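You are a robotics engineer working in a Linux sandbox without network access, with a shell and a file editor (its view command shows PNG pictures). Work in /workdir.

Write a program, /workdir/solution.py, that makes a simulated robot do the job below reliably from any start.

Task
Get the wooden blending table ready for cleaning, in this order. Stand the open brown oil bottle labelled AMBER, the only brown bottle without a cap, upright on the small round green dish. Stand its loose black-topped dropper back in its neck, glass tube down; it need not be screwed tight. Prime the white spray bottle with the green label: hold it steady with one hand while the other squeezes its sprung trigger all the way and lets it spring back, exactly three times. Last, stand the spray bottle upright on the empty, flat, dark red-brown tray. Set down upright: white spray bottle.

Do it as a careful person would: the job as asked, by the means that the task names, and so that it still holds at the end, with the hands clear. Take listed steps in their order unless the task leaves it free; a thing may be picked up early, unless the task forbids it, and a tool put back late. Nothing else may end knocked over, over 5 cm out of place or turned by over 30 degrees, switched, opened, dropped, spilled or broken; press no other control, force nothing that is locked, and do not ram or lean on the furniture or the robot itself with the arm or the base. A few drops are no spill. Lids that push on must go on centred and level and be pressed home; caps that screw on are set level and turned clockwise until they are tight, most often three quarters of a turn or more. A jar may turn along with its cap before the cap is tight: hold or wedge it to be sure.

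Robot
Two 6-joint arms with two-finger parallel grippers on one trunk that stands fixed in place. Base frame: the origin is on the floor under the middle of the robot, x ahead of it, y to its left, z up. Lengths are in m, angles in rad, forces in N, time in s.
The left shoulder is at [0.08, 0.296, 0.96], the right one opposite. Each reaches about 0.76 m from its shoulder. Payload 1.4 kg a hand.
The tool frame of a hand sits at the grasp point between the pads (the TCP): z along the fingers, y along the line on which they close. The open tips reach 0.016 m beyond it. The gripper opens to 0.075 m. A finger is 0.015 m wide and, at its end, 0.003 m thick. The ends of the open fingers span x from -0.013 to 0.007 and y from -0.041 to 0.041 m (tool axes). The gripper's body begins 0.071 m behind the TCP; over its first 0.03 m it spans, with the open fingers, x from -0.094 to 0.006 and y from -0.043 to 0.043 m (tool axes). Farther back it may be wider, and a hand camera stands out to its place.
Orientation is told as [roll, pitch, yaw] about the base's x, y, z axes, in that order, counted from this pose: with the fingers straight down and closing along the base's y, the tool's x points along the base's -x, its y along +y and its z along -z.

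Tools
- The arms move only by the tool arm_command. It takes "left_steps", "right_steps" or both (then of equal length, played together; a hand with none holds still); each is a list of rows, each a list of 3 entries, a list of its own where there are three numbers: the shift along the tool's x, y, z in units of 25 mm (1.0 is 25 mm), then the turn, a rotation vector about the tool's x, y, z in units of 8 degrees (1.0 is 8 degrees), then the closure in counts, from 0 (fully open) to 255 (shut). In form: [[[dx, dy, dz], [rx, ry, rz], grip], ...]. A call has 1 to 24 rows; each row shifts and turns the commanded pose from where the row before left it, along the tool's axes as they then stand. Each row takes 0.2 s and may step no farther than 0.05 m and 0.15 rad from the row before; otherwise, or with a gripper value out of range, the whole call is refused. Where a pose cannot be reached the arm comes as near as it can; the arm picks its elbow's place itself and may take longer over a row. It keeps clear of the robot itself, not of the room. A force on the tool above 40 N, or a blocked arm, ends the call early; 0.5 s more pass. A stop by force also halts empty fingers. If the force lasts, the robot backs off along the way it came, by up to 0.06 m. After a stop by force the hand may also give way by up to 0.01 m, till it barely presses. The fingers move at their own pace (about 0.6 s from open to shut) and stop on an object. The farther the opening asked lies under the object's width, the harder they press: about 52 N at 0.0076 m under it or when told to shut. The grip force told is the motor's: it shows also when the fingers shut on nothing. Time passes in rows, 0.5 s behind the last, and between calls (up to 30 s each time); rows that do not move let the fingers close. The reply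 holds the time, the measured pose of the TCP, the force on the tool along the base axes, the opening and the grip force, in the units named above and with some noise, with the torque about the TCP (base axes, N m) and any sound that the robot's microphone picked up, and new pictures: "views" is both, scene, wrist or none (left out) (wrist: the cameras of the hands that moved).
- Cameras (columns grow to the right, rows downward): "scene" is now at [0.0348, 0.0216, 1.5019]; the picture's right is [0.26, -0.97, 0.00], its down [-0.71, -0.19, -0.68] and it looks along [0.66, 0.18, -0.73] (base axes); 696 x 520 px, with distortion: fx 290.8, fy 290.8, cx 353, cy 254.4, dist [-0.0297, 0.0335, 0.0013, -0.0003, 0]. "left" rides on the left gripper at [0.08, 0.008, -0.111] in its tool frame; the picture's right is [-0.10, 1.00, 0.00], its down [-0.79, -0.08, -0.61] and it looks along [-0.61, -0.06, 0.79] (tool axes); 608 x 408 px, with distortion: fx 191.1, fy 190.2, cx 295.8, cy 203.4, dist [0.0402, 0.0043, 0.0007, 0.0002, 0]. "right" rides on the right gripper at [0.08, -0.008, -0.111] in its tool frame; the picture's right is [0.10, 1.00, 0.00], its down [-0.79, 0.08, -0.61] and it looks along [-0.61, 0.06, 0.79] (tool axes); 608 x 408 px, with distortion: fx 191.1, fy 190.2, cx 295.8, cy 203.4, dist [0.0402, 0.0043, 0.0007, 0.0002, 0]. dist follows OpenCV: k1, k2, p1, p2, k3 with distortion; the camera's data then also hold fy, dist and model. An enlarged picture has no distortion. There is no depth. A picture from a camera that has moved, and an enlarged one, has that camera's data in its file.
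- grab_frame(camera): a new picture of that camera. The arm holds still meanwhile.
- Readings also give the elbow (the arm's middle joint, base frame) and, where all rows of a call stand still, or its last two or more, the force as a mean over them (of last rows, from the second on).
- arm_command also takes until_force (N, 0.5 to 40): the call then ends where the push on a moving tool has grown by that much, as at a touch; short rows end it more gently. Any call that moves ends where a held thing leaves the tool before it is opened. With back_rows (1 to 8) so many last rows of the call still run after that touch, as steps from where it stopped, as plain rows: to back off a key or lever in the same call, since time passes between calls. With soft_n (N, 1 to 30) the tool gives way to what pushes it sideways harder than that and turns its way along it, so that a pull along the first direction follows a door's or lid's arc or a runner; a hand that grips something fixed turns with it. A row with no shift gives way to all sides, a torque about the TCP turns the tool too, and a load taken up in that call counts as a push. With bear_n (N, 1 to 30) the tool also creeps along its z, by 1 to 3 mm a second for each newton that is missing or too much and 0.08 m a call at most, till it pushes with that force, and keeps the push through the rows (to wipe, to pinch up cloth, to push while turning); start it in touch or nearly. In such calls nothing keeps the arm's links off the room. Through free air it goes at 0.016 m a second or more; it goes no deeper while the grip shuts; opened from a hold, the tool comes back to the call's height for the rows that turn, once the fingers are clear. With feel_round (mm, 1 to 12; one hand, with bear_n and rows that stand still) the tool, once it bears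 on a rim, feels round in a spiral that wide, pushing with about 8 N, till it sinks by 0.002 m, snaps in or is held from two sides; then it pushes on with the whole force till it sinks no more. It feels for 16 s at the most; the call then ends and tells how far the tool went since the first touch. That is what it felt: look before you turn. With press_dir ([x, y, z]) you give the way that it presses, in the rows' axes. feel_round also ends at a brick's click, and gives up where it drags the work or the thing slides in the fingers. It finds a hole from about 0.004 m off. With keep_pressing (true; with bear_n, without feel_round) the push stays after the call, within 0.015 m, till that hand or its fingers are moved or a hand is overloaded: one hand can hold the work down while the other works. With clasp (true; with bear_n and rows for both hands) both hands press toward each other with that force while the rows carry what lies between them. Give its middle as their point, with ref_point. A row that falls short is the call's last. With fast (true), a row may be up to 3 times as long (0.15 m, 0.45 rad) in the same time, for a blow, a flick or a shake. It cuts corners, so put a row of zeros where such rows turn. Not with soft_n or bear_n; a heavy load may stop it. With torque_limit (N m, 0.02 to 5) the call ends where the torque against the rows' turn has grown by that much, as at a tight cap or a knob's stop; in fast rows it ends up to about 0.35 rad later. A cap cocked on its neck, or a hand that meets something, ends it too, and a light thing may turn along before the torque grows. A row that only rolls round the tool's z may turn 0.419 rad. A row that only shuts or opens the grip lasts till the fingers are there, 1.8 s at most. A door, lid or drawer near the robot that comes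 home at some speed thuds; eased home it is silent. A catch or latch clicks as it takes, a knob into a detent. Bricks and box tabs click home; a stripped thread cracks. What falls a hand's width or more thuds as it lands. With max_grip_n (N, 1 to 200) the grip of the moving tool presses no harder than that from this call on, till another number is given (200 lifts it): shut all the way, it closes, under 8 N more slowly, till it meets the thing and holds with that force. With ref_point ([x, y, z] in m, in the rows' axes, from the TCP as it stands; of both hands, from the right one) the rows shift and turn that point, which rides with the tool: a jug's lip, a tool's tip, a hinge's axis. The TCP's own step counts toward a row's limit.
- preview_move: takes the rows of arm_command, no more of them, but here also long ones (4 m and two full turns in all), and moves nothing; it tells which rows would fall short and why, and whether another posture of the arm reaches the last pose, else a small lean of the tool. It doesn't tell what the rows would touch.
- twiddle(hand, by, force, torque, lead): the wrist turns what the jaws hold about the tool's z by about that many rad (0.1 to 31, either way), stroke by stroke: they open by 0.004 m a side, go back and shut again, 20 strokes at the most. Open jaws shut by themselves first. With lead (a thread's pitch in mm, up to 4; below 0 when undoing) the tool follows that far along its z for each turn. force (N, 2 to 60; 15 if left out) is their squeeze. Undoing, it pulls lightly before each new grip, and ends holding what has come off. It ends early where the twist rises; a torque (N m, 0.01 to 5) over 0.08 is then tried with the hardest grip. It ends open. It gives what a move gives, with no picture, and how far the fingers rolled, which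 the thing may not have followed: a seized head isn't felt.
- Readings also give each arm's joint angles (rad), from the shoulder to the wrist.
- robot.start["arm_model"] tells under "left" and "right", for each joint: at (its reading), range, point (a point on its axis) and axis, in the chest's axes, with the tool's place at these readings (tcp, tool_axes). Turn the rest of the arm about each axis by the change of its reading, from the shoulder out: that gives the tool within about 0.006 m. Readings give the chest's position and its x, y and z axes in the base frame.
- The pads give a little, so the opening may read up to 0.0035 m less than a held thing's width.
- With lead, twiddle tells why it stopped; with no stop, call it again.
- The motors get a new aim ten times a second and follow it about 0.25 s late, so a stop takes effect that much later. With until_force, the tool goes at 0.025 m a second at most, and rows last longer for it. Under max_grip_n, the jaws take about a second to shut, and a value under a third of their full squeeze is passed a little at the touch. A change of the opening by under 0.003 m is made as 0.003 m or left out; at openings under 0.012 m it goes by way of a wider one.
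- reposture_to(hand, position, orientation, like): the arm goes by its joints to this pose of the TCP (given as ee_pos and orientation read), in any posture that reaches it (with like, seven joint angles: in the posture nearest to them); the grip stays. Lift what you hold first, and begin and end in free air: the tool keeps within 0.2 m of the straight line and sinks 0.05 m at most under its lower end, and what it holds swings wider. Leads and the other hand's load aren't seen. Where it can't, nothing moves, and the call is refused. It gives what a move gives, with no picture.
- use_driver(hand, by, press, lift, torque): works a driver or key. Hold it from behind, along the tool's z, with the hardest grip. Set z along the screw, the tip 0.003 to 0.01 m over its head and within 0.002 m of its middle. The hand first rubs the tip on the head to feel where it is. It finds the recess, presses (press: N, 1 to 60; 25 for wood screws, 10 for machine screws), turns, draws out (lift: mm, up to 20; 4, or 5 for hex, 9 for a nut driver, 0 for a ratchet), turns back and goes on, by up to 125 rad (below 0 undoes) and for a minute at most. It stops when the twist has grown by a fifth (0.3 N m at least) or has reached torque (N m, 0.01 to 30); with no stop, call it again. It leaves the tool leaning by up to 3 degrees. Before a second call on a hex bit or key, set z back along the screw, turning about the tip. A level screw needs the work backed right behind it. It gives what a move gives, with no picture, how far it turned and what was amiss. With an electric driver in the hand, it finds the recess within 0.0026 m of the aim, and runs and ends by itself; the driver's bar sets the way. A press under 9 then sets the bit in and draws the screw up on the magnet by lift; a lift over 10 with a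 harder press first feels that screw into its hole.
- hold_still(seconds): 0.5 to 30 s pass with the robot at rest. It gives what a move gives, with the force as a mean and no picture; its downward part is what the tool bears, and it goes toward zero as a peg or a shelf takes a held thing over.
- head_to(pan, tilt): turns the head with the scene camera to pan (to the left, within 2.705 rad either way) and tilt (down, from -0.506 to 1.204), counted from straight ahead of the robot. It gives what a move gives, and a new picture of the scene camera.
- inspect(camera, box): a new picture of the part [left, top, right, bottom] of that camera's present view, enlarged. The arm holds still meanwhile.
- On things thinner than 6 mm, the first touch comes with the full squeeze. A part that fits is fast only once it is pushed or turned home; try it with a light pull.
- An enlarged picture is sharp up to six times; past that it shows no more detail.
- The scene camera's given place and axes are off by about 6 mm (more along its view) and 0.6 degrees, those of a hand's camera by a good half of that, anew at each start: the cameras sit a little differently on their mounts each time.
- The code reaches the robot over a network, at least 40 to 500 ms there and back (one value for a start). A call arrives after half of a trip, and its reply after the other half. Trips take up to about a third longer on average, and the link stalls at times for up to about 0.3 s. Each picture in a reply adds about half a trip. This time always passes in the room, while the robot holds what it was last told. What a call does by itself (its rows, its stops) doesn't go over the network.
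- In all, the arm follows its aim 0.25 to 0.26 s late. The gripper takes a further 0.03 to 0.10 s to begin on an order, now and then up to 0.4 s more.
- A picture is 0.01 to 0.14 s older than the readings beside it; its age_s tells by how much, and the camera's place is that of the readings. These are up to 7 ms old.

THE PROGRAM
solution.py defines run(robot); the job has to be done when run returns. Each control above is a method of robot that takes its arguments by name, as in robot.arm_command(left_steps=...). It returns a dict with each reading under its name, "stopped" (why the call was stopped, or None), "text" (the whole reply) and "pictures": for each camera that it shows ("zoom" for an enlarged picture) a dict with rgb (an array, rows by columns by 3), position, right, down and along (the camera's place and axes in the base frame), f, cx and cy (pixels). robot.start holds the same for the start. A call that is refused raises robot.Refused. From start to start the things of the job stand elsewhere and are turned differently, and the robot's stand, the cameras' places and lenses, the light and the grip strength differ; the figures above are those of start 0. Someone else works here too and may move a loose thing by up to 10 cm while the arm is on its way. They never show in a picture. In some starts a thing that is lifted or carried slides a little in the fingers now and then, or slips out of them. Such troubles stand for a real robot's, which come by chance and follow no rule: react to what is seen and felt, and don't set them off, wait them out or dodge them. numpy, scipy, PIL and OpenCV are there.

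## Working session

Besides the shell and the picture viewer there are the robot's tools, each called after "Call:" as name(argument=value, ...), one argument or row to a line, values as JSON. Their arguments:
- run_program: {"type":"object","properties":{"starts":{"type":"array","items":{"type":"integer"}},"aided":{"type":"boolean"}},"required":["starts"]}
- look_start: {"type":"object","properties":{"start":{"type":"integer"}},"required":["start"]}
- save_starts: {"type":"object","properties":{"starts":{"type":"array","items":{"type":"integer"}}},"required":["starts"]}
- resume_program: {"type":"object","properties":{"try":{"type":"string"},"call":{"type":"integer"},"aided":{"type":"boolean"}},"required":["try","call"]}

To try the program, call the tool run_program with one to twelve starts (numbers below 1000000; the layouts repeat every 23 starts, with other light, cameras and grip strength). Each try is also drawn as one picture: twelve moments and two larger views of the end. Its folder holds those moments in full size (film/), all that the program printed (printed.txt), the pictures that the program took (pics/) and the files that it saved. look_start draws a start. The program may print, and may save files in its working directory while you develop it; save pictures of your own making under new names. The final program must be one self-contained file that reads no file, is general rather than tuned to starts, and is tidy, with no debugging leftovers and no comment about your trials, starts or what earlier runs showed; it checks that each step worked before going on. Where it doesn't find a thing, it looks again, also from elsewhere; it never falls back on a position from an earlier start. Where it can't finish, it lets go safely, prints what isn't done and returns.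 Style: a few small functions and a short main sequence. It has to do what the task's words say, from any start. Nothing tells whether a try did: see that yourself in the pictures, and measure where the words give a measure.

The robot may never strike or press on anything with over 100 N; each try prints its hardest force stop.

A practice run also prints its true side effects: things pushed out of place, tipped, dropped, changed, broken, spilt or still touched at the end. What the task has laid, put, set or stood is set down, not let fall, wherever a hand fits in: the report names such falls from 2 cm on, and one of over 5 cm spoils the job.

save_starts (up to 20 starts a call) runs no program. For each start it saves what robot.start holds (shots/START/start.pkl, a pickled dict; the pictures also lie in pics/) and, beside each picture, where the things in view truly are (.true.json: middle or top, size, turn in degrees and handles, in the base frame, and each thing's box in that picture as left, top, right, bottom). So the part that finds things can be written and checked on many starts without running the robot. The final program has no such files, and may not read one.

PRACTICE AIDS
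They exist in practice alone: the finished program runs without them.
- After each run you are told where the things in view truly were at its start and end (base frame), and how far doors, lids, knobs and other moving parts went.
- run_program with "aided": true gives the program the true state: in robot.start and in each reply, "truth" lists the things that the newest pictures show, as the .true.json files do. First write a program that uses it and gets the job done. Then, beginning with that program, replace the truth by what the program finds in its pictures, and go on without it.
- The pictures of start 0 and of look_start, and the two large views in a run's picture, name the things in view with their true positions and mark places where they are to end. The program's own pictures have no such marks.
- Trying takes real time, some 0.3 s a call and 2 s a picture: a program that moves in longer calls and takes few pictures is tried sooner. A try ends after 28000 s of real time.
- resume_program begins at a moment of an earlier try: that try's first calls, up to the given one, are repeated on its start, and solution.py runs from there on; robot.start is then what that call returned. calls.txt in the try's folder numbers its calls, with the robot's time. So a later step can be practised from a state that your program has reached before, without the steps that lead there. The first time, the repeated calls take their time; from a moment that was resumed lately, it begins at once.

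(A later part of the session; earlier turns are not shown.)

```bash
cd /workdir; ls; ls shots; python3 -c "
import pickle,json
for s in range(23):
    d=pickle.load(open(f'shots/{s}/start.pkl','rb'))
    print('==',s,d['left_ee_pos'],d['right_ee_pos'],d['head pan, tilt'],d['pictures']['scene']['position'],d['pictures']['scene']['f'], d['pictures']['left']['f'])
    for t in json.load(open(f'shots/{s}/pics/000_scene.true.json'))['things']:
        if 'size' in t: print('   ',t['name'][:14],t['centre'],t['foot_top_z'],t['yaw'])
        else: print('   ',t)
"
```

```text
pics
shots
start0
0
1
10
11
12
13
14
15
16
17
18
19
2
20
21
22
3
4
5
6
7
8
9
== 0 [0.2988, 0.2431, 0.8844] [0.299, -0.2466, 0.8843] [0.262, 0.82] [0.0348 0.0216 1.5019] 290.8 191.1
    dropper bottle [0.741, 0.193, 0.977] [0.93, 1.023] -72.0
    card dish [0.442, 0.272, 0.935] [0.93, 0.94] -78.0
    dropper cap [0.57, 0.4, 0.985] [0.93, 1.04] -90.0
    trigger bottle [0.501, 0.116, 1.065] [0.93, 1.2] -165.0
    card tray [0.483, -0.057, 0.936] [0.93, 0.942] 99.0
    dropper bottle [0.712, 0.357, 0.977] [0.93, 1.023] -43.0
== 1 [0.3064, 0.3002, 0.885] [0.2994, -0.2454, 0.8846] [0.347, 0.798] [0.0338 0.0288 1.5038] 320.0 191.1
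    dropper bottle [0.639, 0.292, 0.977] [0.93, 1.023] 92.0
    card dish [0.507, 0.285, 0.935] [0.93, 0.94] 94.0
    dropper cap [0.57, 0.4, 0.985] [0.93, 1.04] -90.0
    trigger bottle [0.588, 0.124, 1.065] [0.93, 1.2] -8.0
    {'name': 'spray bottle trigger', 'centre': [0.551, 0.13, 1.155], 'handles': [[0.544, 0.131, 1.15]], 'moves': 'turns', 'axis': [-0.14, -0.99, 0.0], 'pivot': [0.555, 0.129, 1.178], 'now': -0.0, 'shut_open': [0.0, 20.0], 'box': [389, 175, 399, 195]}
    card tray [0.56, -0.098, 0.936] [0.93, 0.942] 35.0
    dropper bottle [0.712, 0.357, 0.977] [0.93, 1.023] -43.0
    dropper cap [0.712, 0.357, 1.004] [0.949, 1.059] -43.0
    dropper bottle [0.718, 0.406, 0.977] [0.93, 1.023] -133.0
    dropper cap [0.718, 0.406, 1.004] [0.949, 1.059] -133.0
    dropper bottle [0.718, 0.459, 0.977] [0.93, 1.023] 72.0
== 2 [0.302, 0.3003, 0.89] [0.3002, -0.246, 0.8843] [0.321, 0.805] [0.0341 0.0266 1.5032] 272.9 191.1
    dropper bottle [0.593, 0.134, 0.977] [0.93, 1.023] 99.0
    card dish [0.44, 0.108, 0.935] [0.93, 0.94] 85.0
    dropper cap [0.57, 0.3, 0.985] [0.93, 1.04] -90.0
    trigger bottle [0.465, 0.011, 1.065] [0.93, 1.2] -11.0
    {'name': 'spray bottle trigger', 'centre': [0.429, 0.018, 1.155], 'handles': [[0.422, 0.02, 1.15]], 'moves': 'turns', 'axis': [-0.19, -0.98, 0.0], 'pivot': [0.433, 0.018, 1.178], 'now': -0.0, 'shut_open': [0.0, 20.0], 'box': [415, 231, 427, 249]}
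    card tray [0.621, -0.106, 0.936] [0.93, 0.942] 91.0
    dropper bottle [0.712, 0.257, 0.977] [0.93, 1.023] -43.0
    dropper bottle [0.718, 0.306, 0.977] [0.93, 1.023] -133.0
    dropper bottle [0.718, 0.359, 0.977] [0.93, 1.023] 72.0
    dropper bottle [0.677, 0.501, 0.977] [0.93, 1.023] -126.0
    dropper cap [0.712, 0.257, 1.004] [0.949, 1.059] -43.0
    dropper cap [0.718, 0.306, 1.004] [0.949, 1.059] -133.0
    dropper cap [0.718, 0.359, 1.004] [0.949, 1.059] 72.0
    blotter stand [0.74, -0.25, 0.95] [0.93, 0.97] -90.0
    dropper cap [0.677, 0.501, 1.004] [0.949, 1.059] -126.0
== 3 [0.3055, 0.3014, 1.0327] [0.2369, -0.4632, 1.0345] [0.265, 0.93] [0.0286 0.0203 1.4931] 324.0 191.1
    dropper bottle [0.599, 0.249, 0.977] [0.93, 1.023] -165.0
    card dish [0.517, 0.355, 0.935] [0.93, 0.94] -138.0
    trigger bottle [0.409, 0.195, 1.065] [0.93, 1.2] 136.0
    {'name': 'spray bottle trigger', 'centre': [0.435, 0.17, 1.155], 'handles': [[0.44, 0.165, 1.15]], 'moves': 'turns', 'axis': [0.7, 0.72, 0.0], 'pivot': [0.432, 0.173, 1.178], 'now': -0.0, 'shut_open': [0.0, 20.0], 'box': [324, 159, 333, 180]}
    card tray [0.584, -0.074, 0.936] [0.93, 0.942] 96.0
    dropper cap [0.662, 0.407, 1.004] [0.949, 1.059] -43.0
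    dropper bottle [0.662, 0.407, 0.977] [0.93, 1.023] -43.0
    dropper cap [0.668, 0.456, 1.004] [0.949, 1.059] -133.0
    dropper bottle [0.668, 0.456, 0.977] [0.93, 1.023] -133.0
    dropper cap [0.668, 0.509, 1.004] [0.949, 1.059] 72.0
    dropper bottle [0.668, 0.509, 0.977] [0.93, 1.023] 72.0
== 4 [0.3005, 0.2463, 0.8849] [0.2998, -0.2459, 0.8841] [0.063, 0.609] [0.0467 0.0059 1.5206] 272.0 191.1
    dropper bottle [0.683, 0.208, 0.977] [0.93, 1.023] -175.0
    card dish [0.451, 0.244, 0.935] [0.93, 0.94] 49.0
    dropper cap [0.57, 0.45, 0.985] [0.93, 1.04] -90.0
    trigger bottle [0.583, 0.142, 1.065] [0.93, 1.2] 7.0
    {'name': 'spray bottle trigger', 'centre': [0.546, 0.137, 1.155], 'handles': [[0.539, 0.137, 1.15]], 'moves': 'turns', 'axis': [0.12, -0.99, 0.0], 'pivot': [0.55, 0.138, 1.178], 'now': -0.0, 'shut_open': [0.0, 20.0], 'box': [305, 255, 313, 271]}
    card tray [0.521, -0.023, 0.936] [0.93, 0.942] -65.0
    dropper bottle [0.712, 0.407, 0.977] [0.93, 1.023] -43.0
== 5 [0.3066, 0.2997, 0.8848] [0.2994, -0.2454, 0.884] [0.211, 0.635] [0.044  0.0193 1.5183] 306.2 191.1
    dropper bottle [0.686, 0.277, 0.977] [0.93, 1.023] -20.0
    card dish [0.566, 0.356, 0.935] [0.93, 0.94] 63.0
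    dropper cap [0.57, 0.45, 0.985] [0.93, 1.04] -90.0
    trigger bottle [0.488, 0.178, 1.065] [0.93, 1.2] 176.0
    {'name': 'spray bottle trigger', 'centre': [0.525, 0.175, 1.155], 'handles': [[0.532, 0.175, 1.15]], 'moves': 'turns', 'axis': [0.07, 1.0, 0.0], 'pivot': [0.521, 0.176, 1.178], 'now': -0.0, 'shut_open': [0.0, 20.0], 'box': [326, 249, 332, 263]}
    card tray [0.616, -0.089, 0.936] [0.93, 0.942] -107.0
    dropper bottle [0.712, 0.407, 0.977] [0.93, 1.023] -43.0
    dropper cap [0.712, 0.407, 1.004] [0.949, 1.059] -43.0
    dropper bottle [0.718, 0.456, 0.977] [0.93, 1.023] -133.0
== 6 [0.3056, 0.2981, 0.8852] [0.2987, -0.2445, 0.8843] [0.131, 0.895] [0.0328 0.0104 1.4958] 276.4 191.1
    dropper bottle [0.618, 0.122, 0.977] [0.93, 1.023] 52.0
    card dish [0.511, 0.182, 0.935] [0.93, 0.94] 8.0
    dropper cap [0.57, 0.3, 0.985] [0.93, 1.04] -90.0
    trigger bottle [0.464, 0.016, 1.065] [0.93, 1.2] 35.0
    {'name': 'spray bottle trigger', 'centre': [0.434, -0.005, 1.155], 'handles': [[0.428, -0.009, 1.15]], 'moves': 'turns', 'axis': [0.57, -0.82, 0.0], 'pivot': [0.437, -0.003, 1.178], 'now': -0.0, 'shut_open': [0.0, 20.0], 'box': [383, 193, 392, 213]}
    card tray [0.544, -0.254, 0.936] [0.93, 0.942] -139.0
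    dropper bottle [0.712, 0.257, 0.977] [0.93, 1.023] -43.0
    dropper bottle [0.718, 0.306, 0.977] [0.93, 1.023] -133.0
    dropper bottle [0.718, 0.359, 0.977] [0.93, 1.023] 72.0
    dropper bottle [0.677, 0.501, 0.977] [0.93, 1.023] -126.0
    dropper cap [0.712, 0.257, 1.004] [0.949, 1.059] -43.0
    dropper cap [0.718, 0.306, 1.004] [0.949, 1.059] -133.0
    dropper cap [0.718, 0.359, 1.004] [0.949, 1.059] 72.0
    blotter stand [0.74, -0.25, 0.95] [0.93, 0.97] -90.0
    dropper cap [0.677, 0.501, 1.004] [0.949, 1.059] -126.0
== 7 [0.306, 0.3002, 0.8848] [0.2999, -0.246, 0.8843] [0.276, 0.805] [0.0353 0.0231 1.5033] 292.5 191.1
    dropper bottle [0.661, 0.189, 0.977] [0.93, 1.023] 40.0
    card dish [0.518, 0.297, 0.935] [0.93, 0.94] -33.0
    dropper cap [0.57, 0.4, 0.985] [0.93, 1.04] -90.0
    trigger bottle [0.462, 0.143, 1.065] [0.93, 1.2] -134.0
    {'name': 'spray bottle trigger', 'centre': [0.487, 0.169, 1.155], 'handles': [[0.492, 0.174, 1.15]], 'moves': 'turns', 'axis': [-0.73, 0.69, 0.0], 'pivot': [0.484, 0.166, 1.178], 'now': -0.0, 'shut_open': [0.0, 20.0], 'box': [340, 202, 347, 217]}
    card tray [0.544, -0.174, 0.936] [0.93, 0.942] -124.0
    dropper bottle [0.712, 0.357, 0.977] [0.93, 1.023] -43.0
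    dropper cap [0.712, 0.357, 1.004] [0.949, 1.059] -43.0
    dropper bottle [0.718, 0.406, 0.977] [0.93, 1.023] -133.0
    dropper cap [0.718, 0.406, 1.004] [0.949, 1.059] -133.0
    dropper bottle [0.718, 0.459, 0.977] [0.93, 1.023] 72.0
== 8 [0.305, 0.2978, 0.8843] [0.2988, -0.244, 0.8842] [-0.07, 0.78] [ 0.0396 -0.0059  1.5053] 315.0 191.1
    dropper bottle [0.694, -0.048, 0.977] [0.93, 1.023] -124.0
    card dish [0.503, 0.049, 0.935] [0.93, 0.94] 104.0
    dropper cap [0.57, 0.2, 0.985] [0.93, 1.04] -90.0
    trigger bottle [0.482, -0.095, 1.065] [0.93, 1.2] 168.0
    card tray [0.497, -0.347, 0.936] [0.93, 0.942] 113.0
    dropper bottle [0.677, 0.401, 0.977] [0.93, 1.023] -126.0
    dropper cap [0.677, 0.401, 1.004] [0.949, 1.059] -126.0
    dropper bottle [0.681, 0.455, 0.977] [0.93, 1.023] 167.0
    dropper bottle [0.718, 0.259, 0.977] [0.93, 1.023] 72.0
    dropper bottle [0.718, 0.206, 0.977] [0.93, 1.023] -133.0
    dropper cap [0.681, 0.455, 1.004] [0.949, 1.059] 167.0
    dropper cap [0.718, 0.259, 1.004] [0.949, 1.059] 72.0
    dropper bottle [0.712, 0.157, 0.977] [0.93, 1.023] -43.0
    dropper cap [0.718, 0.206, 1.004] [0.949, 1.059] -133.0
== 9 [0.3085, 0.2996, 1.0331] [0.2367, -0.4634, 1.0349] [-0.009, 0.89] [ 3.3800e-02 -7.0000e-04  1.4963e+00] 274.0 191.1
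    dropper bottle [0.673, 0.177, 0.977] [0.93, 1.023] -136.0
    card dish [0.418, 0.333, 0.935] [0.93, 0.94] -137.0
    trigger bottle [0.466, 0.123, 1.065] [0.93, 1.2] 32.0
    {'name': 'spray bottle trigger', 'centre': [0.435, 0.103, 1.155], 'handles': [[0.429, 0.099, 1.15]], 'moves': 'turns', 'axis': [0.54, -0.84, 0.0], 'pivot': [0.438, 0.105, 1.178], 'now': -0.0, 'shut_open': [0.0, 20.0], 'box': [290, 192, 302, 212]}
    card tray [0.554, -0.151, 0.936] [0.93, 0.942] -171.0
    dropper cap [0.662, 0.357, 1.004] [0.949, 1.059] -43.0
    dropper bottle [0.662, 0.357, 0.977] [0.93, 1.023] -43.0
    dropper cap [0.668, 0.406, 1.004] [0.949, 1.059] -133.0
    dropper bottle [0.668, 0.406, 0.977] [0.93, 1.023] -133.0
    dropper cap [0.668, 0.459, 1.004] [0.949, 1.059] 72.0
    dropper bottle [0.668, 0.459, 0.977] [0.93, 1.023] 72.0
    dropper cap [0.627, 0.601, 1.004] [0.949, 1.059] -126.0
    dropper bottle [0.627, 0.601, 0.977] [0.93, 1.023] -126.0
== 10 [0.2922, 0.3787, 0.884] [0.299, -0.2447, 0.8842] [0.019, 0.881] [0.0342 0.0015 1.4969] 265.1 191.1
    dropper bottle [0.636, 0.187, 0.977] [0.93, 1.023] -33.0
    card dish [0.431, 0.185, 0.935] [0.93, 0.94] -167.0
    dropper cap [0.57, 0.3, 0.985] [0.93, 1.04] -90.0
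    trigger bottle [0.433, 0.012, 1.065] [0.93, 1.2] 35.0
    {'name': 'spray bottle trigger', 'centre': [0.403, -0.009, 1.155], 'handles': [[0.397, -0.013, 1.15]], 'moves': 'turns', 'axis': [0.57, -0.82, 0.0], 'pivot': [0.406, -0.007, 1.178], 'now': -0.0, 'shut_open': [0.0, 20.0], 'box': [355, 212, 364, 230]}
    card tray [0.609, -0.127, 0.936] [0.93, 0.942] 57.0
    dropper bottle [0.677, 0.501, 0.977] [0.93, 1.023] -126.0
    dropper cap [0.677, 0.501, 1.004] [0.949, 1.059] -126.0
    dropper bottle [0.718, 0.359, 0.977] [0.93, 1.023] 72.0
    dropper bottle [0.681, 0.555, 0.977] [0.93, 1.023] 167.0
    dropper bottle [0.718, 0.306, 0.977] [0.93, 1.023] -133.0
    dropper bottle [0.712, 0.257, 0.977] [0.93, 1.023] -43.0
    blotter stand [0.74, -0.25, 0.95] [0.93, 0.97] -90.0
    dropper cap [0.718, 0.359, 1.004] [0.949, 1.059] 72.0
== 11 [0.3028, 0.2986, 0.8878] [0.2922, -0.3779, 0.8841] [0.159, 0.737] [0.0407 0.0139 1.5092] 286.5 191.1
    dropper bottle [0.644, 0.179, 0.977] [0.93, 1.023] -80.0
    card dish [0.455, 0.234, 0.935] [0.93, 0.94] -131.0
    dropper cap [0.57, 0.3, 0.985] [0.93, 1.04] -90.0
    trigger bottle [0.562, 0.023, 1.065] [0.93, 1.2] 103.0
    {'name': 'spray bottle trigger', 'centre': [0.57, -0.013, 1.155], 'handles': [[0.571, -0.02, 1.15]], 'moves': 'turns', 'axis': [0.97, 0.22, 0.0], 'pivot': [0.569, -0.009, 1.178], 'now': -0.0, 'shut_open': [0.0, 20.0], 'box': [403, 212, 409, 228]}
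    card tray [0.473, -0.235, 0.936] [0.93, 0.942] 3.0
    dropper bottle [0.712, 0.257, 0.977] [0.93, 1.023] -43.0
    dropper bottle [0.718, 0.306, 0.977] [0.93, 1.023] -133.0
    dropper bottle [0.718, 0.359, 0.977] [0.93, 1.023] 72.0
    dropper bottle [0.677, 0.501, 0.977] [0.93, 1.023] -126.0
    dropper cap [0.712, 0.257, 1.004] [0.949, 1.059] -43.0
    dropper cap [0.718, 0.306, 1.004] [0.949, 1.059] -133.0
    dropper cap [0.718, 0.359, 1.004] [0.949, 1.059] 72.0
    dropper cap [0.677, 0.501, 1.004] [0.949, 1.059] -126.0
== 12 [0.3063, 0.2993, 0.8881] [0.3066, -0.2435, 0.8879] [-0.262, 0.857] [ 0.0328 -0.0212  1.4989] 272.0 191.1
    dropper bottle [0.707, 0.025, 0.977] [0.93, 1.023] 87.0
    card dish [0.426, 0.075, 0.935] [0.93, 0.94] 79.0
    dropper cap [0.57, 0.2, 0.985] [0.93, 1.04] -90.0
    trigger bottle [0.483, -0.069, 1.065] [0.93, 1.2] -105.0
    {'name': 'spray bottle trigger', 'centre': [0.492, -0.033, 1.155], 'handles': [[0.494, -0.027, 1.15]], 'moves': 'turns', 'axis': [-0.97, 0.26, 0.0], 'pivot': [0.491, -0.037, 1.178], 'now': -0.0, 'shut_open': [0.0, 20.0], 'box': [298, 198, 305, 214]}
    card tray [0.529, -0.234, 0.936] [0.93, 0.942] -84.0
    dropper bottle [0.677, 0.401, 0.977] [0.93, 1.023] -126.0
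    dropper cap [0.677, 0.401, 1.004] [0.949, 1.059] -126.0
    dropper bottle [0.681, 0.455, 0.977] [0.93, 1.023] 167.0
    dropper bottle [0.718, 0.259, 0.977] [0.93, 1.023] 72.0
    dropper cap [0.681, 0.455, 1.004] [0.949, 1.059] 167.0
    dropper bottle [0.718, 0.206, 0.977] [0.93, 1.023] -133.0
    dropper cap [0.718, 0.259, 1.004] [0.949, 1.059] 72.0
    dropper bottle [0.712, 0.157, 0.977] [0.93, 1.023] -43.0
    dropper cap [0.718, 0.206, 1.004] [0.949, 1.059] -133.0
    blotter stand [0.74, -0.35, 0.95] [0.93, 0.97] -90.0
== 13 [0.2924, 0.3782, 1.0334] [0.2372, -0.4631, 1.0348] [0.466, 0.761] [0.0314 0.0389 1.507 ] 370.1 191.1
    dropper bottle [0.641, 0.285, 0.977] [0.93, 1.023] -26.0
    card dish [0.481, 0.383, 0.935] [0.93, 0.94] -32.0
    trigger bottle [0.33, 0.244, 1.065] [0.93, 1.2] 44.0
    {'name': 'spray bottle trigger', 'centre': [0.304, 0.219, 1.155], 'handles': [[0.299, 0.214, 1.15]], 'moves': 'turns', 'axis': [0.69, -0.72, 0.0], 'pivot': [0.307, 0.222, 1.178], 'now': -0.0, 'shut_open': [0.0, 20.0], 'box': [321, 265, 335, 290]}
    card tray [0.505, 0.034, 0.936] [0.93, 0.942] 112.0
    dropper cap [0.612, 0.457, 1.004] [0.949, 1.059] -43.0
    dropper bottle [0.612, 0.457, 0.977] [0.93, 1.023] -43.0
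    dropper cap [0.618, 0.506, 1.004] [0.949, 1.059] -133.0
    dropper bottle [0.618, 0.506, 0.977] [0.93, 1.023] -133.0
    dropper cap [0.618, 0.559, 1.004] [0.949, 1.059] 72.0
    dropper bottle [0.618, 0.559, 0.977] [0.93, 1.023] 72.0
    dropper bottle [0.716, 0.4, 0.994] [0.93, 1.059] 146.0
    dropper bottle [0.716, 0.349, 0.994] [0.93, 1.059] -145.0
    dropper cap [0.577, 0.701, 1.004] [0.949, 1.059] -126.0
    dropper bottle [0.713, 0.457, 0.994] [0.93, 1.059] 170.0
    dropper bottle [0.577, 0.701, 0.977] [0.93, 1.023] -126.0
== 14 [0.3032, 0.3001, 0.8897] [0.3008, -0.2457, 0.8842] [0.209, 0.785] [0.0376 0.0178 1.5049] 319.3 191.1
    dropper bottle [0.679, 0.155, 0.977] [0.93, 1.023] 9.0
    card dish [0.5, 0.196, 0.935] [0.93, 0.94] -73.0
    dropper cap [0.57, 0.3, 0.985] [0.93, 1.04] -90.0
    trigger bottle [0.522, 0.052, 1.065] [0.93, 1.2] -63.0
    {'name': 'spray bottle trigger', 'centre': [0.505, 0.085, 1.155], 'handles': [[0.502, 0.091, 1.15]], 'moves': 'turns', 'axis': [-0.89, -0.46, 0.0], 'pivot': [0.507, 0.081, 1.178], 'now': -0.0, 'shut_open': [0.0, 20.0], 'box': [365, 202, 375, 223]}
    card tray [0.468, -0.155, 0.936] [0.93, 0.942] -30.0
    dropper bottle [0.712, 0.257, 0.977] [0.93, 1.023] -43.0
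    dropper bottle [0.718, 0.306, 0.977] [0.93, 1.023] -133.0
    dropper bottle [0.718, 0.359, 0.977] [0.93, 1.023] 72.0
    dropper bottle [0.677, 0.501, 0.977] [0.93, 1.023] -126.0
    dropper cap [0.712, 0.257, 1.004] [0.949, 1.059] -43.0
    dropper cap [0.718, 0.306, 1.004] [0.949, 1.059] -133.0
    dropper cap [0.718, 0.359, 1.004] [0.949, 1.059] 72.0
    blotter stand [0.74, -0.25, 0.95] [0.93, 0.97] -90.0
    dropper cap [0.677, 0.501, 1.004] [0.949, 1.059] -126.0
== 15 [0.3056, 0.2979, 0.8842] [0.299, -0.2441, 0.8843] [-0.075, 0.719] [ 0.0423 -0.0068  1.5106] 352.6 191.1
    dropper bottle [0.607, 0.165, 0.977] [0.93, 1.023] 3.0
    card dish [0.428, 0.142, 0.935] [0.93, 0.94] -5.0
    dropper cap [0.57, 0.3, 0.985] [0.93, 1.04] -90.0
    trigger bottle [0.467, 0.032, 1.065] [0.93, 1.2] -170.0
    card tray [0.534, -0.218, 0.936] [0.93, 0.942] -158.0
    dropper bottle [0.712, 0.257, 0.977] [0.93, 1.023] -43.0
    dropper bottle [0.718, 0.306, 0.977] [0.93, 1.023] -133.0
    dropper bottle [0.718, 0.359, 0.977] [0.93, 1.023] 72.0
    dropper bottle [0.677, 0.501, 0.977] [0.93, 1.023] -126.0
    dropper cap [0.712, 0.257, 1.004] [0.949, 1.059] -43.0
    dropper cap [0.718, 0.306, 1.004] [0.949, 1.059] -133.0
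    dropper cap [0.718, 0.359, 1.004] [0.949, 1.059] 72.0
    blotter stand [0.74, -0.25, 0.95] [0.93, 0.97] -90.0
    dropper cap [0.677, 0.501, 1.004] [0.949, 1.059] -126.0
== 16 [0.3052, 0.3031, 0.8858] [0.2929, -0.378, 0.8846] [0.028, 0.864] [0.0353 0.0022 1.4984] 299.5 191.1
    dropper bottle [0.623, 0.106, 0.977] [0.93, 1.023] 15.0
    card dish [0.464, 0.067, 0.935] [0.93, 0.94] -125.0
    dropper cap [0.57, 0.2, 0.985] [0.93, 1.04] -90.0
    trigger bottle [0.544, -0.059, 1.065] [0.93, 1.2] -167.0
    {'name': 'spray bottle trigger', 'centre': [0.58, -0.051, 1.155], 'handles': [[0.587, -0.05, 1.15]], 'moves': 'turns', 'axis': [-0.22, 0.98, 0.0], 'pivot': [0.576, -0.052, 1.178], 'now': -0.0, 'shut_open': [0.0, 20.0], 'box': [383, 154, 387, 167]}
    card tray [0.467, -0.224, 0.936] [0.93, 0.942] -5.0
    dropper bottle [0.677, 0.401, 0.977] [0.93, 1.023] -126.0
    dropper cap [0.677, 0.401, 1.004] [0.949, 1.059] -126.0
    dropper bottle [0.681, 0.455, 0.977] [0.93, 1.023] 167.0
    dropper bottle [0.718, 0.259, 0.977] [0.93, 1.023] 72.0
    dropper cap [0.681, 0.455, 1.004] [0.949, 1.059] 167.0
    dropper bottle [0.718, 0.206, 0.977] [0.93, 1.023] -133.0
    dropper cap [0.718, 0.259, 1.004] [0.949, 1.059] 72.0
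    dropper bottle [0.712, 0.157, 0.977] [0.93, 1.023] -43.0
    dropper cap [0.718, 0.206, 1.004] [0.949, 1.059] -133.0
== 17 [0.3093, 0.2997, 0.8866] [0.299, -0.244, 0.8845] [-0.124, 0.663] [ 0.0442 -0.0113  1.5156] 315.4 191.1
    dropper bottle [0.651, -0.124, 0.977] [0.93, 1.023] -169.0
    card dish [0.434, -0.123, 0.935] [0.93, 0.94] -30.0
    dropper cap [0.57, 0.1, 0.985] [0.93, 1.04] -90.0
    trigger bottle [0.559, -0.191, 1.065] [0.93, 1.2] 77.0
    {'name': 'spray bottle trigger', 'centre': [0.551, -0.227, 1.155], 'handles': [[0.55, -0.234, 1.15]], 'moves': 'turns', 'axis': [0.98, -0.22, 0.0], 'pivot': [0.552, -0.223, 1.178], 'now': -0.0, 'shut_open': [0.0, 20.0], 'box': [425, 223, 431, 241]}
    card tray [0.542, -0.374, 0.936] [0.93, 0.942] 129.0
    dropper bottle [0.677, 0.301, 0.977] [0.93, 1.023] -126.0
    dropper bottle [0.681, 0.355, 0.977] [0.93, 1.023] 167.0
    dropper cap [0.677, 0.301, 1.004] [0.949, 1.059] -126.0
    dropper cap [0.681, 0.355, 1.004] [0.949, 1.059] 167.0
    dropper bottle [0.725, 0.395, 0.977] [0.93, 1.023] -73.0
    dropper bottle [0.718, 0.159, 0.977] [0.93, 1.023] 72.0
    dropper cap [0.725, 0.395, 1.004] [0.949, 1.059] -73.0
== 18 [0.3062, 0.3027, 1.0333] [0.237, -0.461, 1.034] [0.401, 0.829] [0.0306 0.0325 1.5012] 265.5 191.1
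    dropper bottle [0.662, 0.207, 0.977] [0.93, 1.023] 51.0
    card dish [0.443, 0.225, 0.935] [0.93, 0.94] 56.0
    dropper cap [0.52, 0.35, 0.985] [0.93, 1.04] -90.0
    trigger bottle [0.502, 0.099, 1.065] [0.93, 1.2] -169.0
    card tray [0.447, -0.078, 0.936] [0.93, 0.942] -121.0
    dropper cap [0.662, 0.307, 1.004] [0.949, 1.059] -43.0
    dropper bottle [0.662, 0.307, 0.977] [0.93, 1.023] -43.0
    dropper cap [0.668, 0.356, 1.004] [0.949, 1.059] -133.0
    dropper bottle [0.668, 0.356, 0.977] [0.93, 1.023] -133.0
    dropper cap [0.668, 0.409, 1.004] [0.949, 1.059] 72.0
    dropper bottle [0.668, 0.409, 0.977] [0.93, 1.023] 72.0
    dropper cap [0.627, 0.551, 1.004] [0.949, 1.059] -126.0
    dropper bottle [0.627, 0.551, 0.977] [0.93, 1.023] -126.0
    dropper cap [0.723, 0.448, 1.004] [0.949, 1.059] 142.0
    dropper cap [0.631, 0.605, 1.004] [0.949, 1.059] 167.0
    dropper bottle [0.723, 0.448, 0.977] [0.93, 1.023] 142.0
== 19 [0.3062, 0.2998, 0.8872] [0.3038, -0.2459, 0.8867] [-0.014, 0.738] [ 4.170e-02 -1.300e-03  1.509e+00] 352.4 191.1
    dropper bottle [0.698, 0.139, 0.977] [0.93, 1.023] -122.0
    card dish [0.584, 0.16, 0.935] [0.93, 0.94] -59.0
    dropper cap [0.57, 0.3, 0.985] [0.93, 1.04] -90.0
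    trigger bottle [0.438, -0.004, 1.065] [0.93, 1.2] 149.0
    {'name': 'spray bottle trigger', 'centre': [0.47, -0.023, 1.155], 'handles': [[0.476, -0.026, 1.15]], 'moves': 'turns', 'axis': [0.51, 0.86, 0.0], 'pivot': [0.466, -0.021, 1.178], 'now': -0.0, 'shut_open': [0.0, 20.0], 'box': [352, 231, 362, 249]}
    card tray [0.561, -0.224, 0.936] [0.93, 0.942] 135.0
    dropper bottle [0.712, 0.257, 0.977] [0.93, 1.023] -43.0
    dropper bottle [0.718, 0.306, 0.977] [0.93, 1.023] -133.0
    dropper bottle [0.718, 0.359, 0.977] [0.93, 1.023] 72.0
    dropper bottle [0.677, 0.501, 0.977] [0.93, 1.023] -126.0
    dropper cap [0.712, 0.257, 1.004] [0.949, 1.059] -43.0
    dropper cap [0.718, 0.306, 1.004] [0.949, 1.059] -133.0
    dropper cap [0.718, 0.359, 1.004] [0.949, 1.059] 72.0
    blotter stand [0.74, -0.25, 0.95] [0.93, 0.97] -90.0
    dropper cap [0.677, 0.501, 1.004] [0.949, 1.059] -126.0
== 20 [0.3061, 0.3021, 1.0328] [0.2368, -0.4625, 1.034] [0.267, 0.885] [0.0312 0.021  1.4966] 298.2 191.1
    dropper bottle [0.664, 0.05, 0.977] [0.93, 1.023] 103.0
    card dish [0.496, 0.067, 0.935] [0.93, 0.94] -121.0
    dropper cap [0.52, 0.25, 0.985] [0.93, 1.04] -90.0
    trigger bottle [0.542, -0.069, 1.065] [0.93, 1.2] 66.0
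    {'name': 'spray bottle trigger', 'centre': [0.527, -0.103, 1.155], 'handles': [[0.525, -0.109, 1.15]], 'moves': 'turns', 'axis': [0.92, -0.4, 0.0], 'pivot': [0.529, -0.099, 1.178], 'now': -0.0, 'shut_open': [0.0, 20.0], 'box': [475, 178, 486, 197]}
    card tray [0.403, -0.141, 0.936] [0.93, 0.942] -99.0
    dropper cap [0.627, 0.451, 1.004] [0.949, 1.059] -126.0
    dropper bottle [0.627, 0.451, 0.977] [0.93, 1.023] -126.0
    dropper cap [0.668, 0.309, 1.004] [0.949, 1.059] 72.0
    dropper cap [0.668, 0.256, 1.004] [0.949, 1.059] -133.0
    dropper bottle [0.668, 0.309, 0.977] [0.93, 1.023] 72.0
    dropper cap [0.662, 0.207, 1.004] [0.949, 1.059] -43.0
    dropper bottle [0.668, 0.256, 0.977] [0.93, 1.023] -133.0
    dropper bottle [0.662, 0.207, 0.977] [0.93, 1.023] -43.0
    dropper cap [0.631, 0.505, 1.004] [0.949, 1.059] 167.0
    dropper bottle [0.631, 0.505, 0.977] [0.93, 1.023] 167.0
== 21 [0.3064, 0.3002, 1.0333] [0.2367, -0.4629, 1.0345] [0.112, 0.702] [0.0429 0.0099 1.5123] 282.5 191.1
    dropper bottle [0.706, 0.112, 0.977] [0.93, 1.023] 135.0
    card dish [0.394, 0.253, 0.935] [0.93, 0.94] -67.0
    dropper cap [0.52, 0.35, 0.985] [0.93, 1.04] -90.0
    trigger bottle [0.548, 0.181, 1.065] [0.93, 1.2] 160.0
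    {'name': 'spray bottle trigger', 'centre': [0.583, 0.168, 1.155], 'handles': [[0.589, 0.166, 1.15]], 'moves': 'turns', 'axis': [0.35, 0.94, 0.0], 'pivot': [0.579, 0.17, 1.178], 'now': -0.0, 'shut_open': [0.0, 20.0], 'box': [310, 213, 317, 228]}
    card tray [0.558, -0.221, 0.936] [0.93, 0.942] -111.0
    dropper cap [0.662, 0.307, 1.004] [0.949, 1.059] -43.0
    dropper bottle [0.662, 0.307, 0.977] [0.93, 1.023] -43.0
    dropper cap [0.668, 0.356, 1.004] [0.949, 1.059] -133.0
    dropper bottle [0.668, 0.356, 0.977] [0.93, 1.023] -133.0
    dropper cap [0.668, 0.409, 1.004] [0.949, 1.059] 72.0
    dropper bottle [0.668, 0.409, 0.977] [0.93, 1.023] 72.0
    dropper cap [0.627, 0.551, 1.004] [0.949, 1.059] -126.0
    dropper bottle [0.627, 0.551, 0.977] [0.93, 1.023] -126.0
    dropper cap [0.723, 0.448, 1.004] [0.949, 1.059] 142.0
    dropper cap [0.631, 0.605, 1.004] [0.949, 1.059] 167.0
== 22 [0.2991, 0.2466, 0.8839] [0.299, -0.2456, 0.884] [-0.22, 0.771] [ 0.0381 -0.0187  1.5061] 311.9 191.1
    dropper bottle [0.697, 0.024, 0.977] [0.93, 1.023] 124.0
    card dish [0.428, 0.092, 0.935] [0.93, 0.94] 83.0
    dropper cap [0.57, 0.2, 0.985] [0.93, 1.04] -90.0
    trigger bottle [0.557, -0.021, 1.065] [0.93, 1.2] -171.0
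    card tray [0.477, -0.292, 0.936] [0.93, 0.942] -174.0
    dropper bottle [0.677, 0.401, 0.977] [0.93, 1.023] -126.0
    dropper bottle [0.718, 0.259, 0.977] [0.93, 1.023] 72.0
    dropper bottle [0.718, 0.206, 0.977] [0.93, 1.023] -133.0
    dropper bottle [0.712, 0.157, 0.977] [0.93, 1.023] -43.0
    dropper cap [0.677, 0.401, 1.004] [0.949, 1.059] -126.0
    dropper cap [0.718, 0.259, 1.004] [0.949, 1.059] 72.0
    dropper bottle [0.681, 0.455, 0.977] [0.93, 1.023] 167.0
    dropper cap [0.718, 0.206, 1.004] [0.949, 1.059] -133.0
    dropper cap [0.712, 0.157, 1.004] [0.949, 1.059] -43.0
```

```bash
cd /workdir; mkdir -p dev view; cat > dev/mont.py <<'E'
import sys,cv2,numpy as np
def mont(files,out,cols=2,scale=1.0,crop=None):
    ims=[]
    for f in files:
        im=cv2.imread(f) if isinstance(f,str) else f
        if crop: im=im[crop[1]:crop[3],crop[0]:crop[2]]
        im=cv2.resize(im,None,fx=scale,fy=scale,interpolation=cv2.INTER_CUBIC if scale>1 else cv2.INTER_AREA)
        ims.append(im)
    h=max(i.shape[0] for i in ims); w=max(i.shape[1] for i in ims)
    rows=(len(ims)+cols-1)//cols
    M=np.zeros((rows*h,cols*w,3),np.uint8)
    for k,i in enumerate(ims):
        M[k//cols*h:k//cols*h+i.shape[0],k%cols*w:k%cols*w+i.shape[1]]=i
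    cv2.imwrite(out,M)
if __name__=='__main__':
    mont(sys.argv[4:],sys.argv[1],int(sys.argv[2]),float(sys.argv[3]))
E
python3 dev/mont.py view/a.png 2 1.0 shots/{1,3,8,13}/pics/000_scene.png; python3 dev/mont.py view/b.png 2 1.0 shots/{11,17,20,21}/pics/000_scene.png
```

```text
(no output)
```

View /workdir/view/a.png

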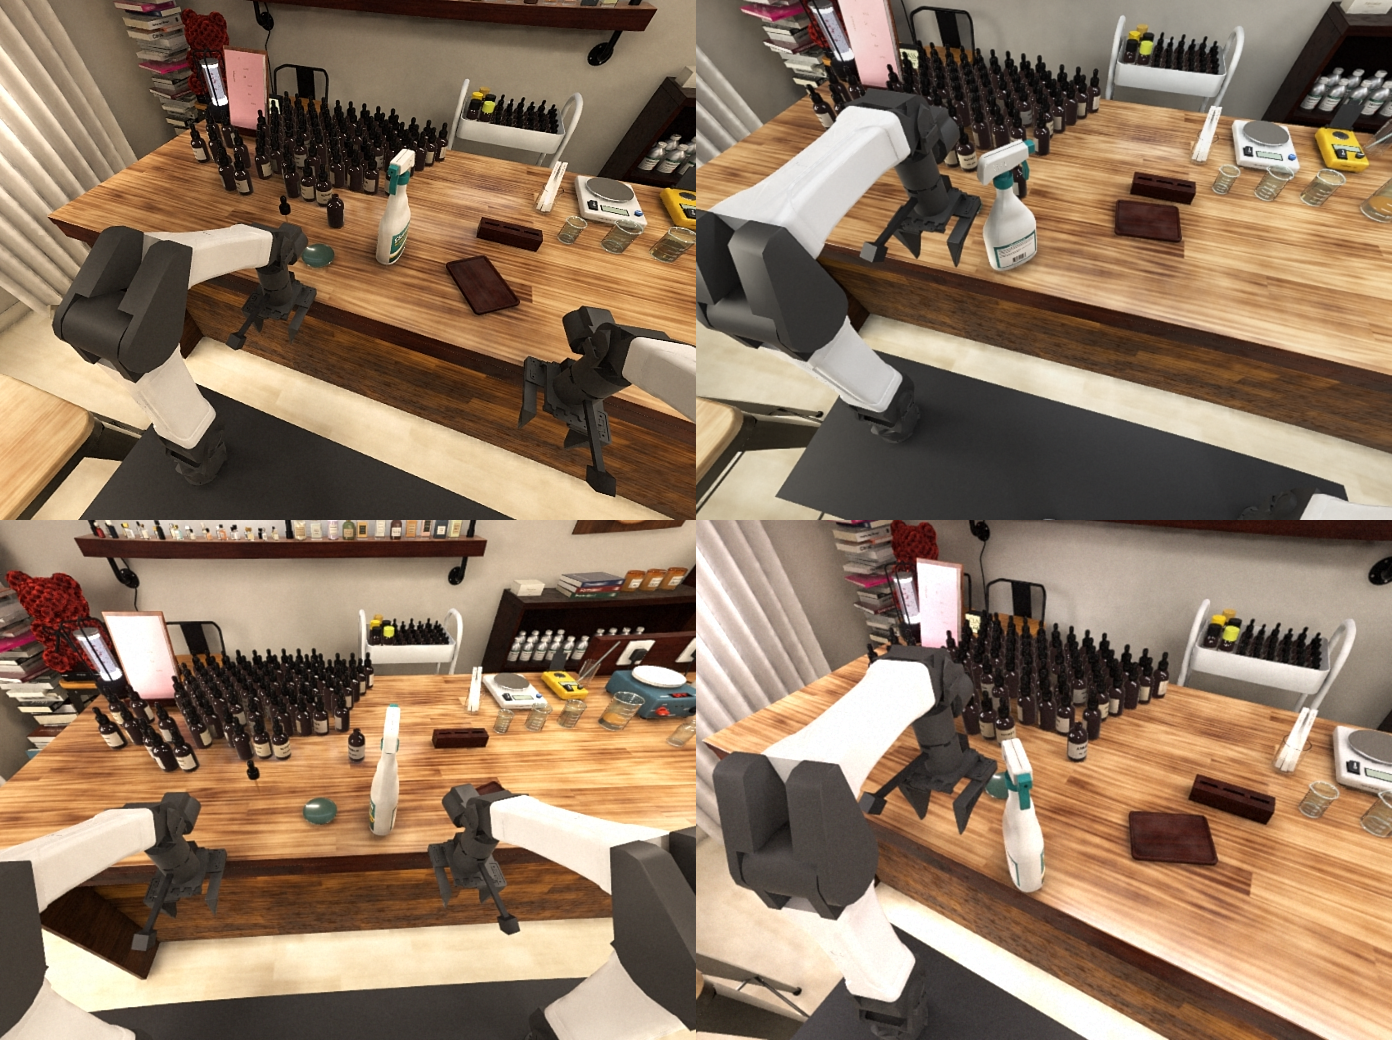

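View /workdir/view/b.png

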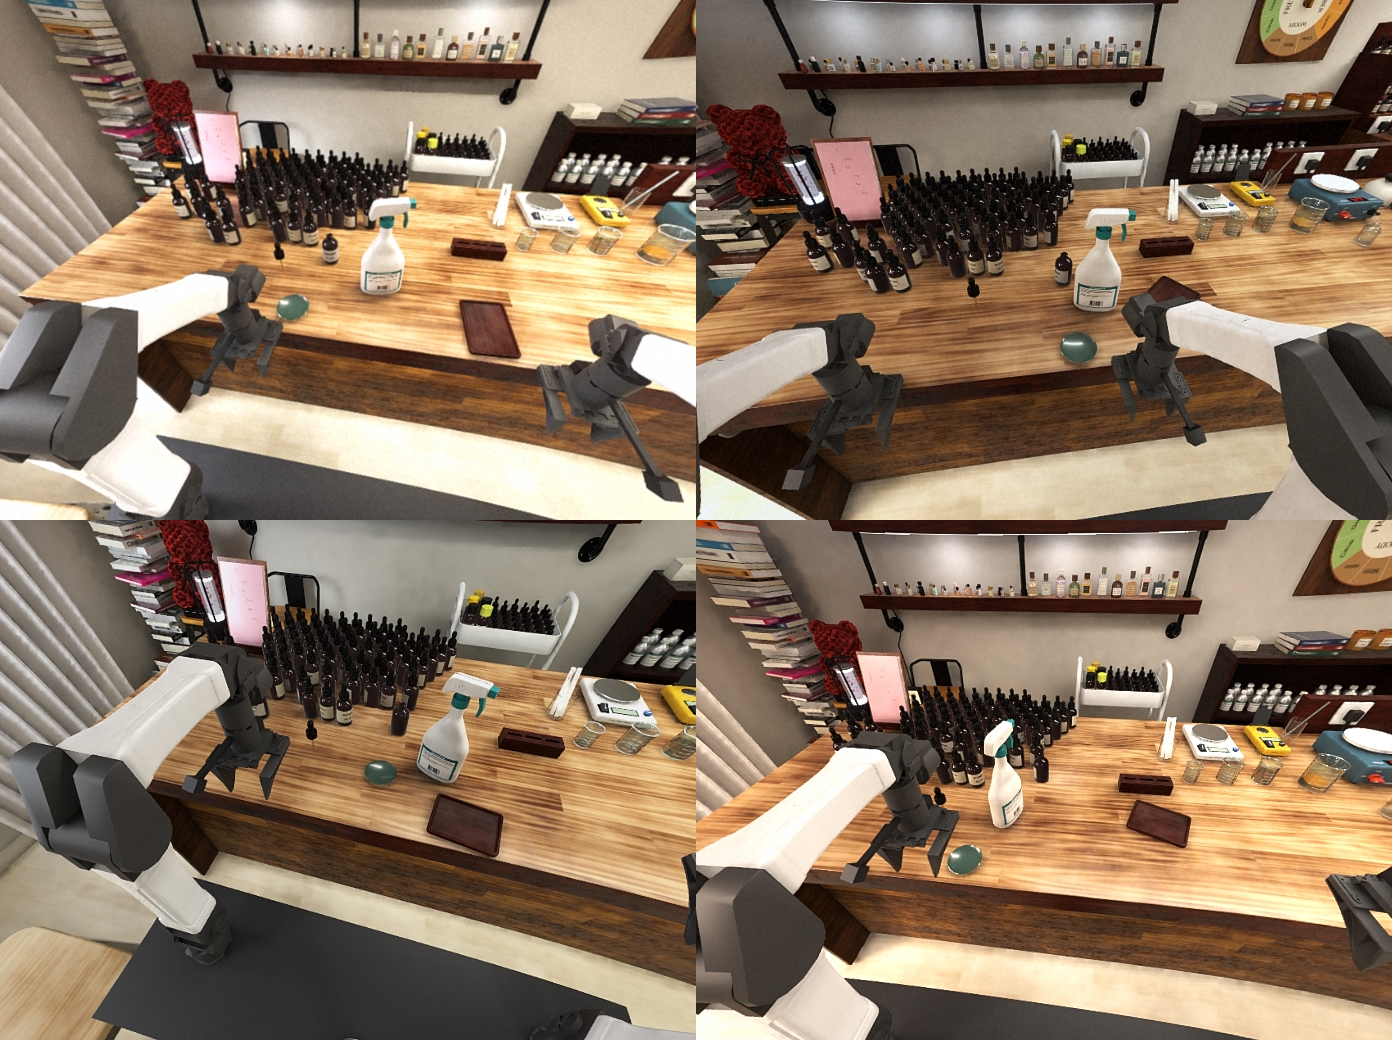

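```bash
cd /workdir; cat > solution.py <<'E'
import numpy as np, cv2
def run(robot):
    print(robot.start.get('truth'))
    P=robot.start['pictures']['scene']
    for t in robot.start['truth']['scene']['things'] if isinstance(robot.start['truth'],dict) and 'scene' in robot.start['truth'] else robot.start['truth']:
        print(t)
    seen=set()
    T=robot.start['truth']
    if isinstance(T,dict): T=T.get('scene',T); T=T['things'] if isinstance(T,dict) else T
    for t in T:
        if t['name'] in seen: continue
        seen.add(t['name'])
        c=np.array(t['centre'])-P['position']
        u=P['cx']+P['f']*c@P['right']/(c@P['along']); v=P['cy']+P['f']*c@P['down']/(c@P['along'])
        h=max(25,0.65*max(t.get('size',[0.08]))*P['f']/(c@P['along']))
        r=robot.inspect(camera='scene',box=[int(u-h),int(v-h),int(u+h),int(v+h)])
        z=r['pictures']['zoom']
        print(t['name'],{k:(v if k!='rgb' else v.shape) for k,v in z.items()}, r['time_s'])
    print(r['text'])
E
```

```text
(no output)
```

Call:
run_program(
  starts=[11],
  aided=true,
)

```text
start 11: the program crashed; ended at 0 s after 1 calls; force stops 0; side effects: none; picture: runs/003_start11/film.png
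truly, at the start (base frame, m): dropper bottle middle [0.644, 0.179, 0.977], turned -80.0 degrees; card dish middle [0.455, 0.234, 0.935], turned -131.0 degrees; dropper cap middle [0.57, 0.3, 0.985], turned -90.0 degrees; trigger bottle of glass cleaner middle [0.562, 0.023, 1.065], turned 103.0 degrees; spray bottle trigger middle [0.57, -0.013, 1.155], turned to -0.0 degrees (shut 0.0, open 20.0); card tray middle [0.473, -0.235, 0.936], turned 3.0 degrees; dropper bottle middle [0.712, 0.257, 0.977], turned -43.0 degrees; dropper bottle middle [0.718, 0.306, 0.977], turned -133.0 degrees; dropper bottle middle [0.718, 0.359, 0.977], turned 72.0 degrees; dropper bottle middle [0.677, 0.501, 0.977], turned -126.0 degrees; dropper cap middle [0.712, 0.257, 1.004], turned -43.0 degrees; dropper cap middle [0.718, 0.306, 1.004], turned -133.0 degrees; dropper cap middle [0.718, 0.359, 1.004], turned 72.0 degrees; dropper cap middle [0.677, 0.501, 1.004], turned -126.0 degrees
truly, at the end (base frame, m): dropper bottle middle [0.644, 0.179, 0.977], turned -80.0 degrees; card dish middle [0.455, 0.234, 0.935], turned -131.0 degrees; dropper cap middle [0.57, 0.3, 0.985], turned -90.0 degrees; trigger bottle of glass cleaner middle [0.562, 0.023, 1.065], turned 103.0 degrees; spray bottle trigger middle [0.57, -0.013, 1.155], turned to -0.0 degrees (shut 0.0, open 20.0); card tray middle [0.473, -0.235, 0.936], turned 3.0 degrees; dropper bottle middle [0.712, 0.257, 0.977], turned -43.0 degrees; dropper bottle middle [0.718, 0.306, 0.977], turned -133.0 degrees; dropper bottle middle [0.718, 0.359, 0.977], turned 72.0 degrees; dropper bottle middle [0.677, 0.501, 0.977], turned -126.0 degrees; dropper cap middle [0.712, 0.257, 1.004], turned -43.0 degrees; dropper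 cap middle [0.718, 0.306, 1.004], turned -133.0 degrees; dropper cap middle [0.718, 0.359, 1.004], turned 72.0 degrees; dropper cap middle [0.677, 0.501, 1.004], turned -126.0 degrees
truly, parts that move: spray bottle trigger turns from 0 (shut) to 20 (open) degrees: -0 at the start, -0 to -0 on the way, -0 at the end
[0.046, 0.046, 0.093], 'yaw': -80.0, 'tilt': 0, 'foot_top_z': [0.93, 1.023]}
{'name': 'card dish', 'centre': [0.455, 0.234, 0.935], 'size': [0.08, 0.076, 0.01], 'yaw': -131.0, 'tilt': 0, 'foot_top_z': [0.93, 0.94]}
{'name': 'dropper cap', 'centre': [0.57, 0.3, 0.985], 'size': [0.028, 0.028, 0.11], 'yaw': -90.0, 'tilt': 0, 'foot_top_z': [0.93, 1.04]}
{'name': 'trigger bottle of glass cleaner', 'centre': [0.562, 0.023, 1.065], 'size': [0.111, 0.058, 0.27], 'yaw': 103.0, 'tilt': 0, 'foot_top_z': [0.93, 1.2]}
{'name': 'spray bottle trigger', 'centre': [0.57, -0.013, 1.155], 'handles': [[0.571, -0.02, 1.15]], 'moves': 'turns', 'axis': [0.97, 0.22, 0.0], 'pivot': [0.569, -0.009, 1.178], 'now': -0.0, 'shut_open': [0.0, 20.0]}
{'name': 'card tray', 'centre': [0.473, -0.235, 0.936], 'size': [0.15, 0.11, 0.012], 'yaw': 3.0, 'tilt': 0, 'foot_top_z': [0.93, 0.942]}
{'name': 'dropper bottle', 'centre': [0.712, 0.257, 0.977], 'size': [0.046, 0.046, 0.093], 'yaw': -43.0, 'tilt': 0, 'foot_top_z': [0.93, 1.023]}
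{'name': 'dropper bottle', 'centre': [0.718, 0.306, 0.977], 'size': [0.046, 0.046, 0.093], 'yaw': -133.0, 'tilt': 0, 'foot_top_z': [0.93, 1.023]}
{'name': 'dropper bottle', 'centre': [0.718, 0.359, 0.977], 'size': [0.046, 0.046, 0.093], 'yaw': 72.0, 'tilt': 0, 'foot_top_z': [0.93, 1.023]}
{'name': 'dropper bottle', 'centre': [0.677, 0.501, 0.977], 'size': [0.046, 0.046, 0.093], 'yaw': -126.0, 'tilt': 0, 'foot_top_z': [0.93, 1.023]}
{'name': 'dropper cap', 'centre': [0.712, 0.257, 1.004], 'size': [0.028, 0.028, 0.11], 'yaw': -43.0, 'tilt': 0, 'foot_top_z': [0.949, 1.059]}
{'name': 'dropper cap', 'centre': [0.718, 0.306, 1.004], 'size': [0.028, 0.028, 0.11], 'yaw': -133.0, 'tilt': 0, 'foot_top_z': [0.949, 1.059]}
{'name': 'dropper cap', 'centre': [0.718, 0.359, 1.004], 'size': [0.028, 0.028, 0.11], 'yaw': 72.0, 'tilt': 0, 'foot_top_z': [0.949, 1.059]}
{'name': 'dropper cap', 'centre': [0.677, 0.501, 1.004], 'size': [0.028, 0.028, 0.11], 'yaw': -126.0, 'tilt': 0, 'foot_top_z': [0.949, 1.059]}
Traceback (most recent call last):
  File "solution.py", line 18, in run
    print(t['name'],{k:(v if k!='rgb' else v.shape) for k,v in z.items()}, r['time_s'])
                                                                           ~^^^^^^^^^^
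KeyError: 'time_s'
```

```bash
cd /workdir; cat > solution.py <<'E'
import numpy as np, cv2
def run(robot):
    P=robot.start['pictures']['scene']
    seen=set()
    for t in robot.start['truth']:
        if t['name'] in seen: continue
        seen.add(t['name'])
        c=np.array(t['centre'])-P['position']
        u=P['cx']+P['f']*c@P['right']/(c@P['along']); v=P['cy']+P['f']*c@P['down']/(c@P['along'])
        h=max(25,0.65*max(t.get('size',[0.08]))*P['f']/(c@P['along']))
        r=robot.inspect(camera='scene',box=[int(u-h),int(v-h),int(u+h),int(v+h)])
        z=r['pictures']['zoom']
    print(t['name'],{k:(v if k!='rgb' else v.shape) for k,v in z.items()}, list(r))
    print(r['text'])
E
```

```text
(no output)
```

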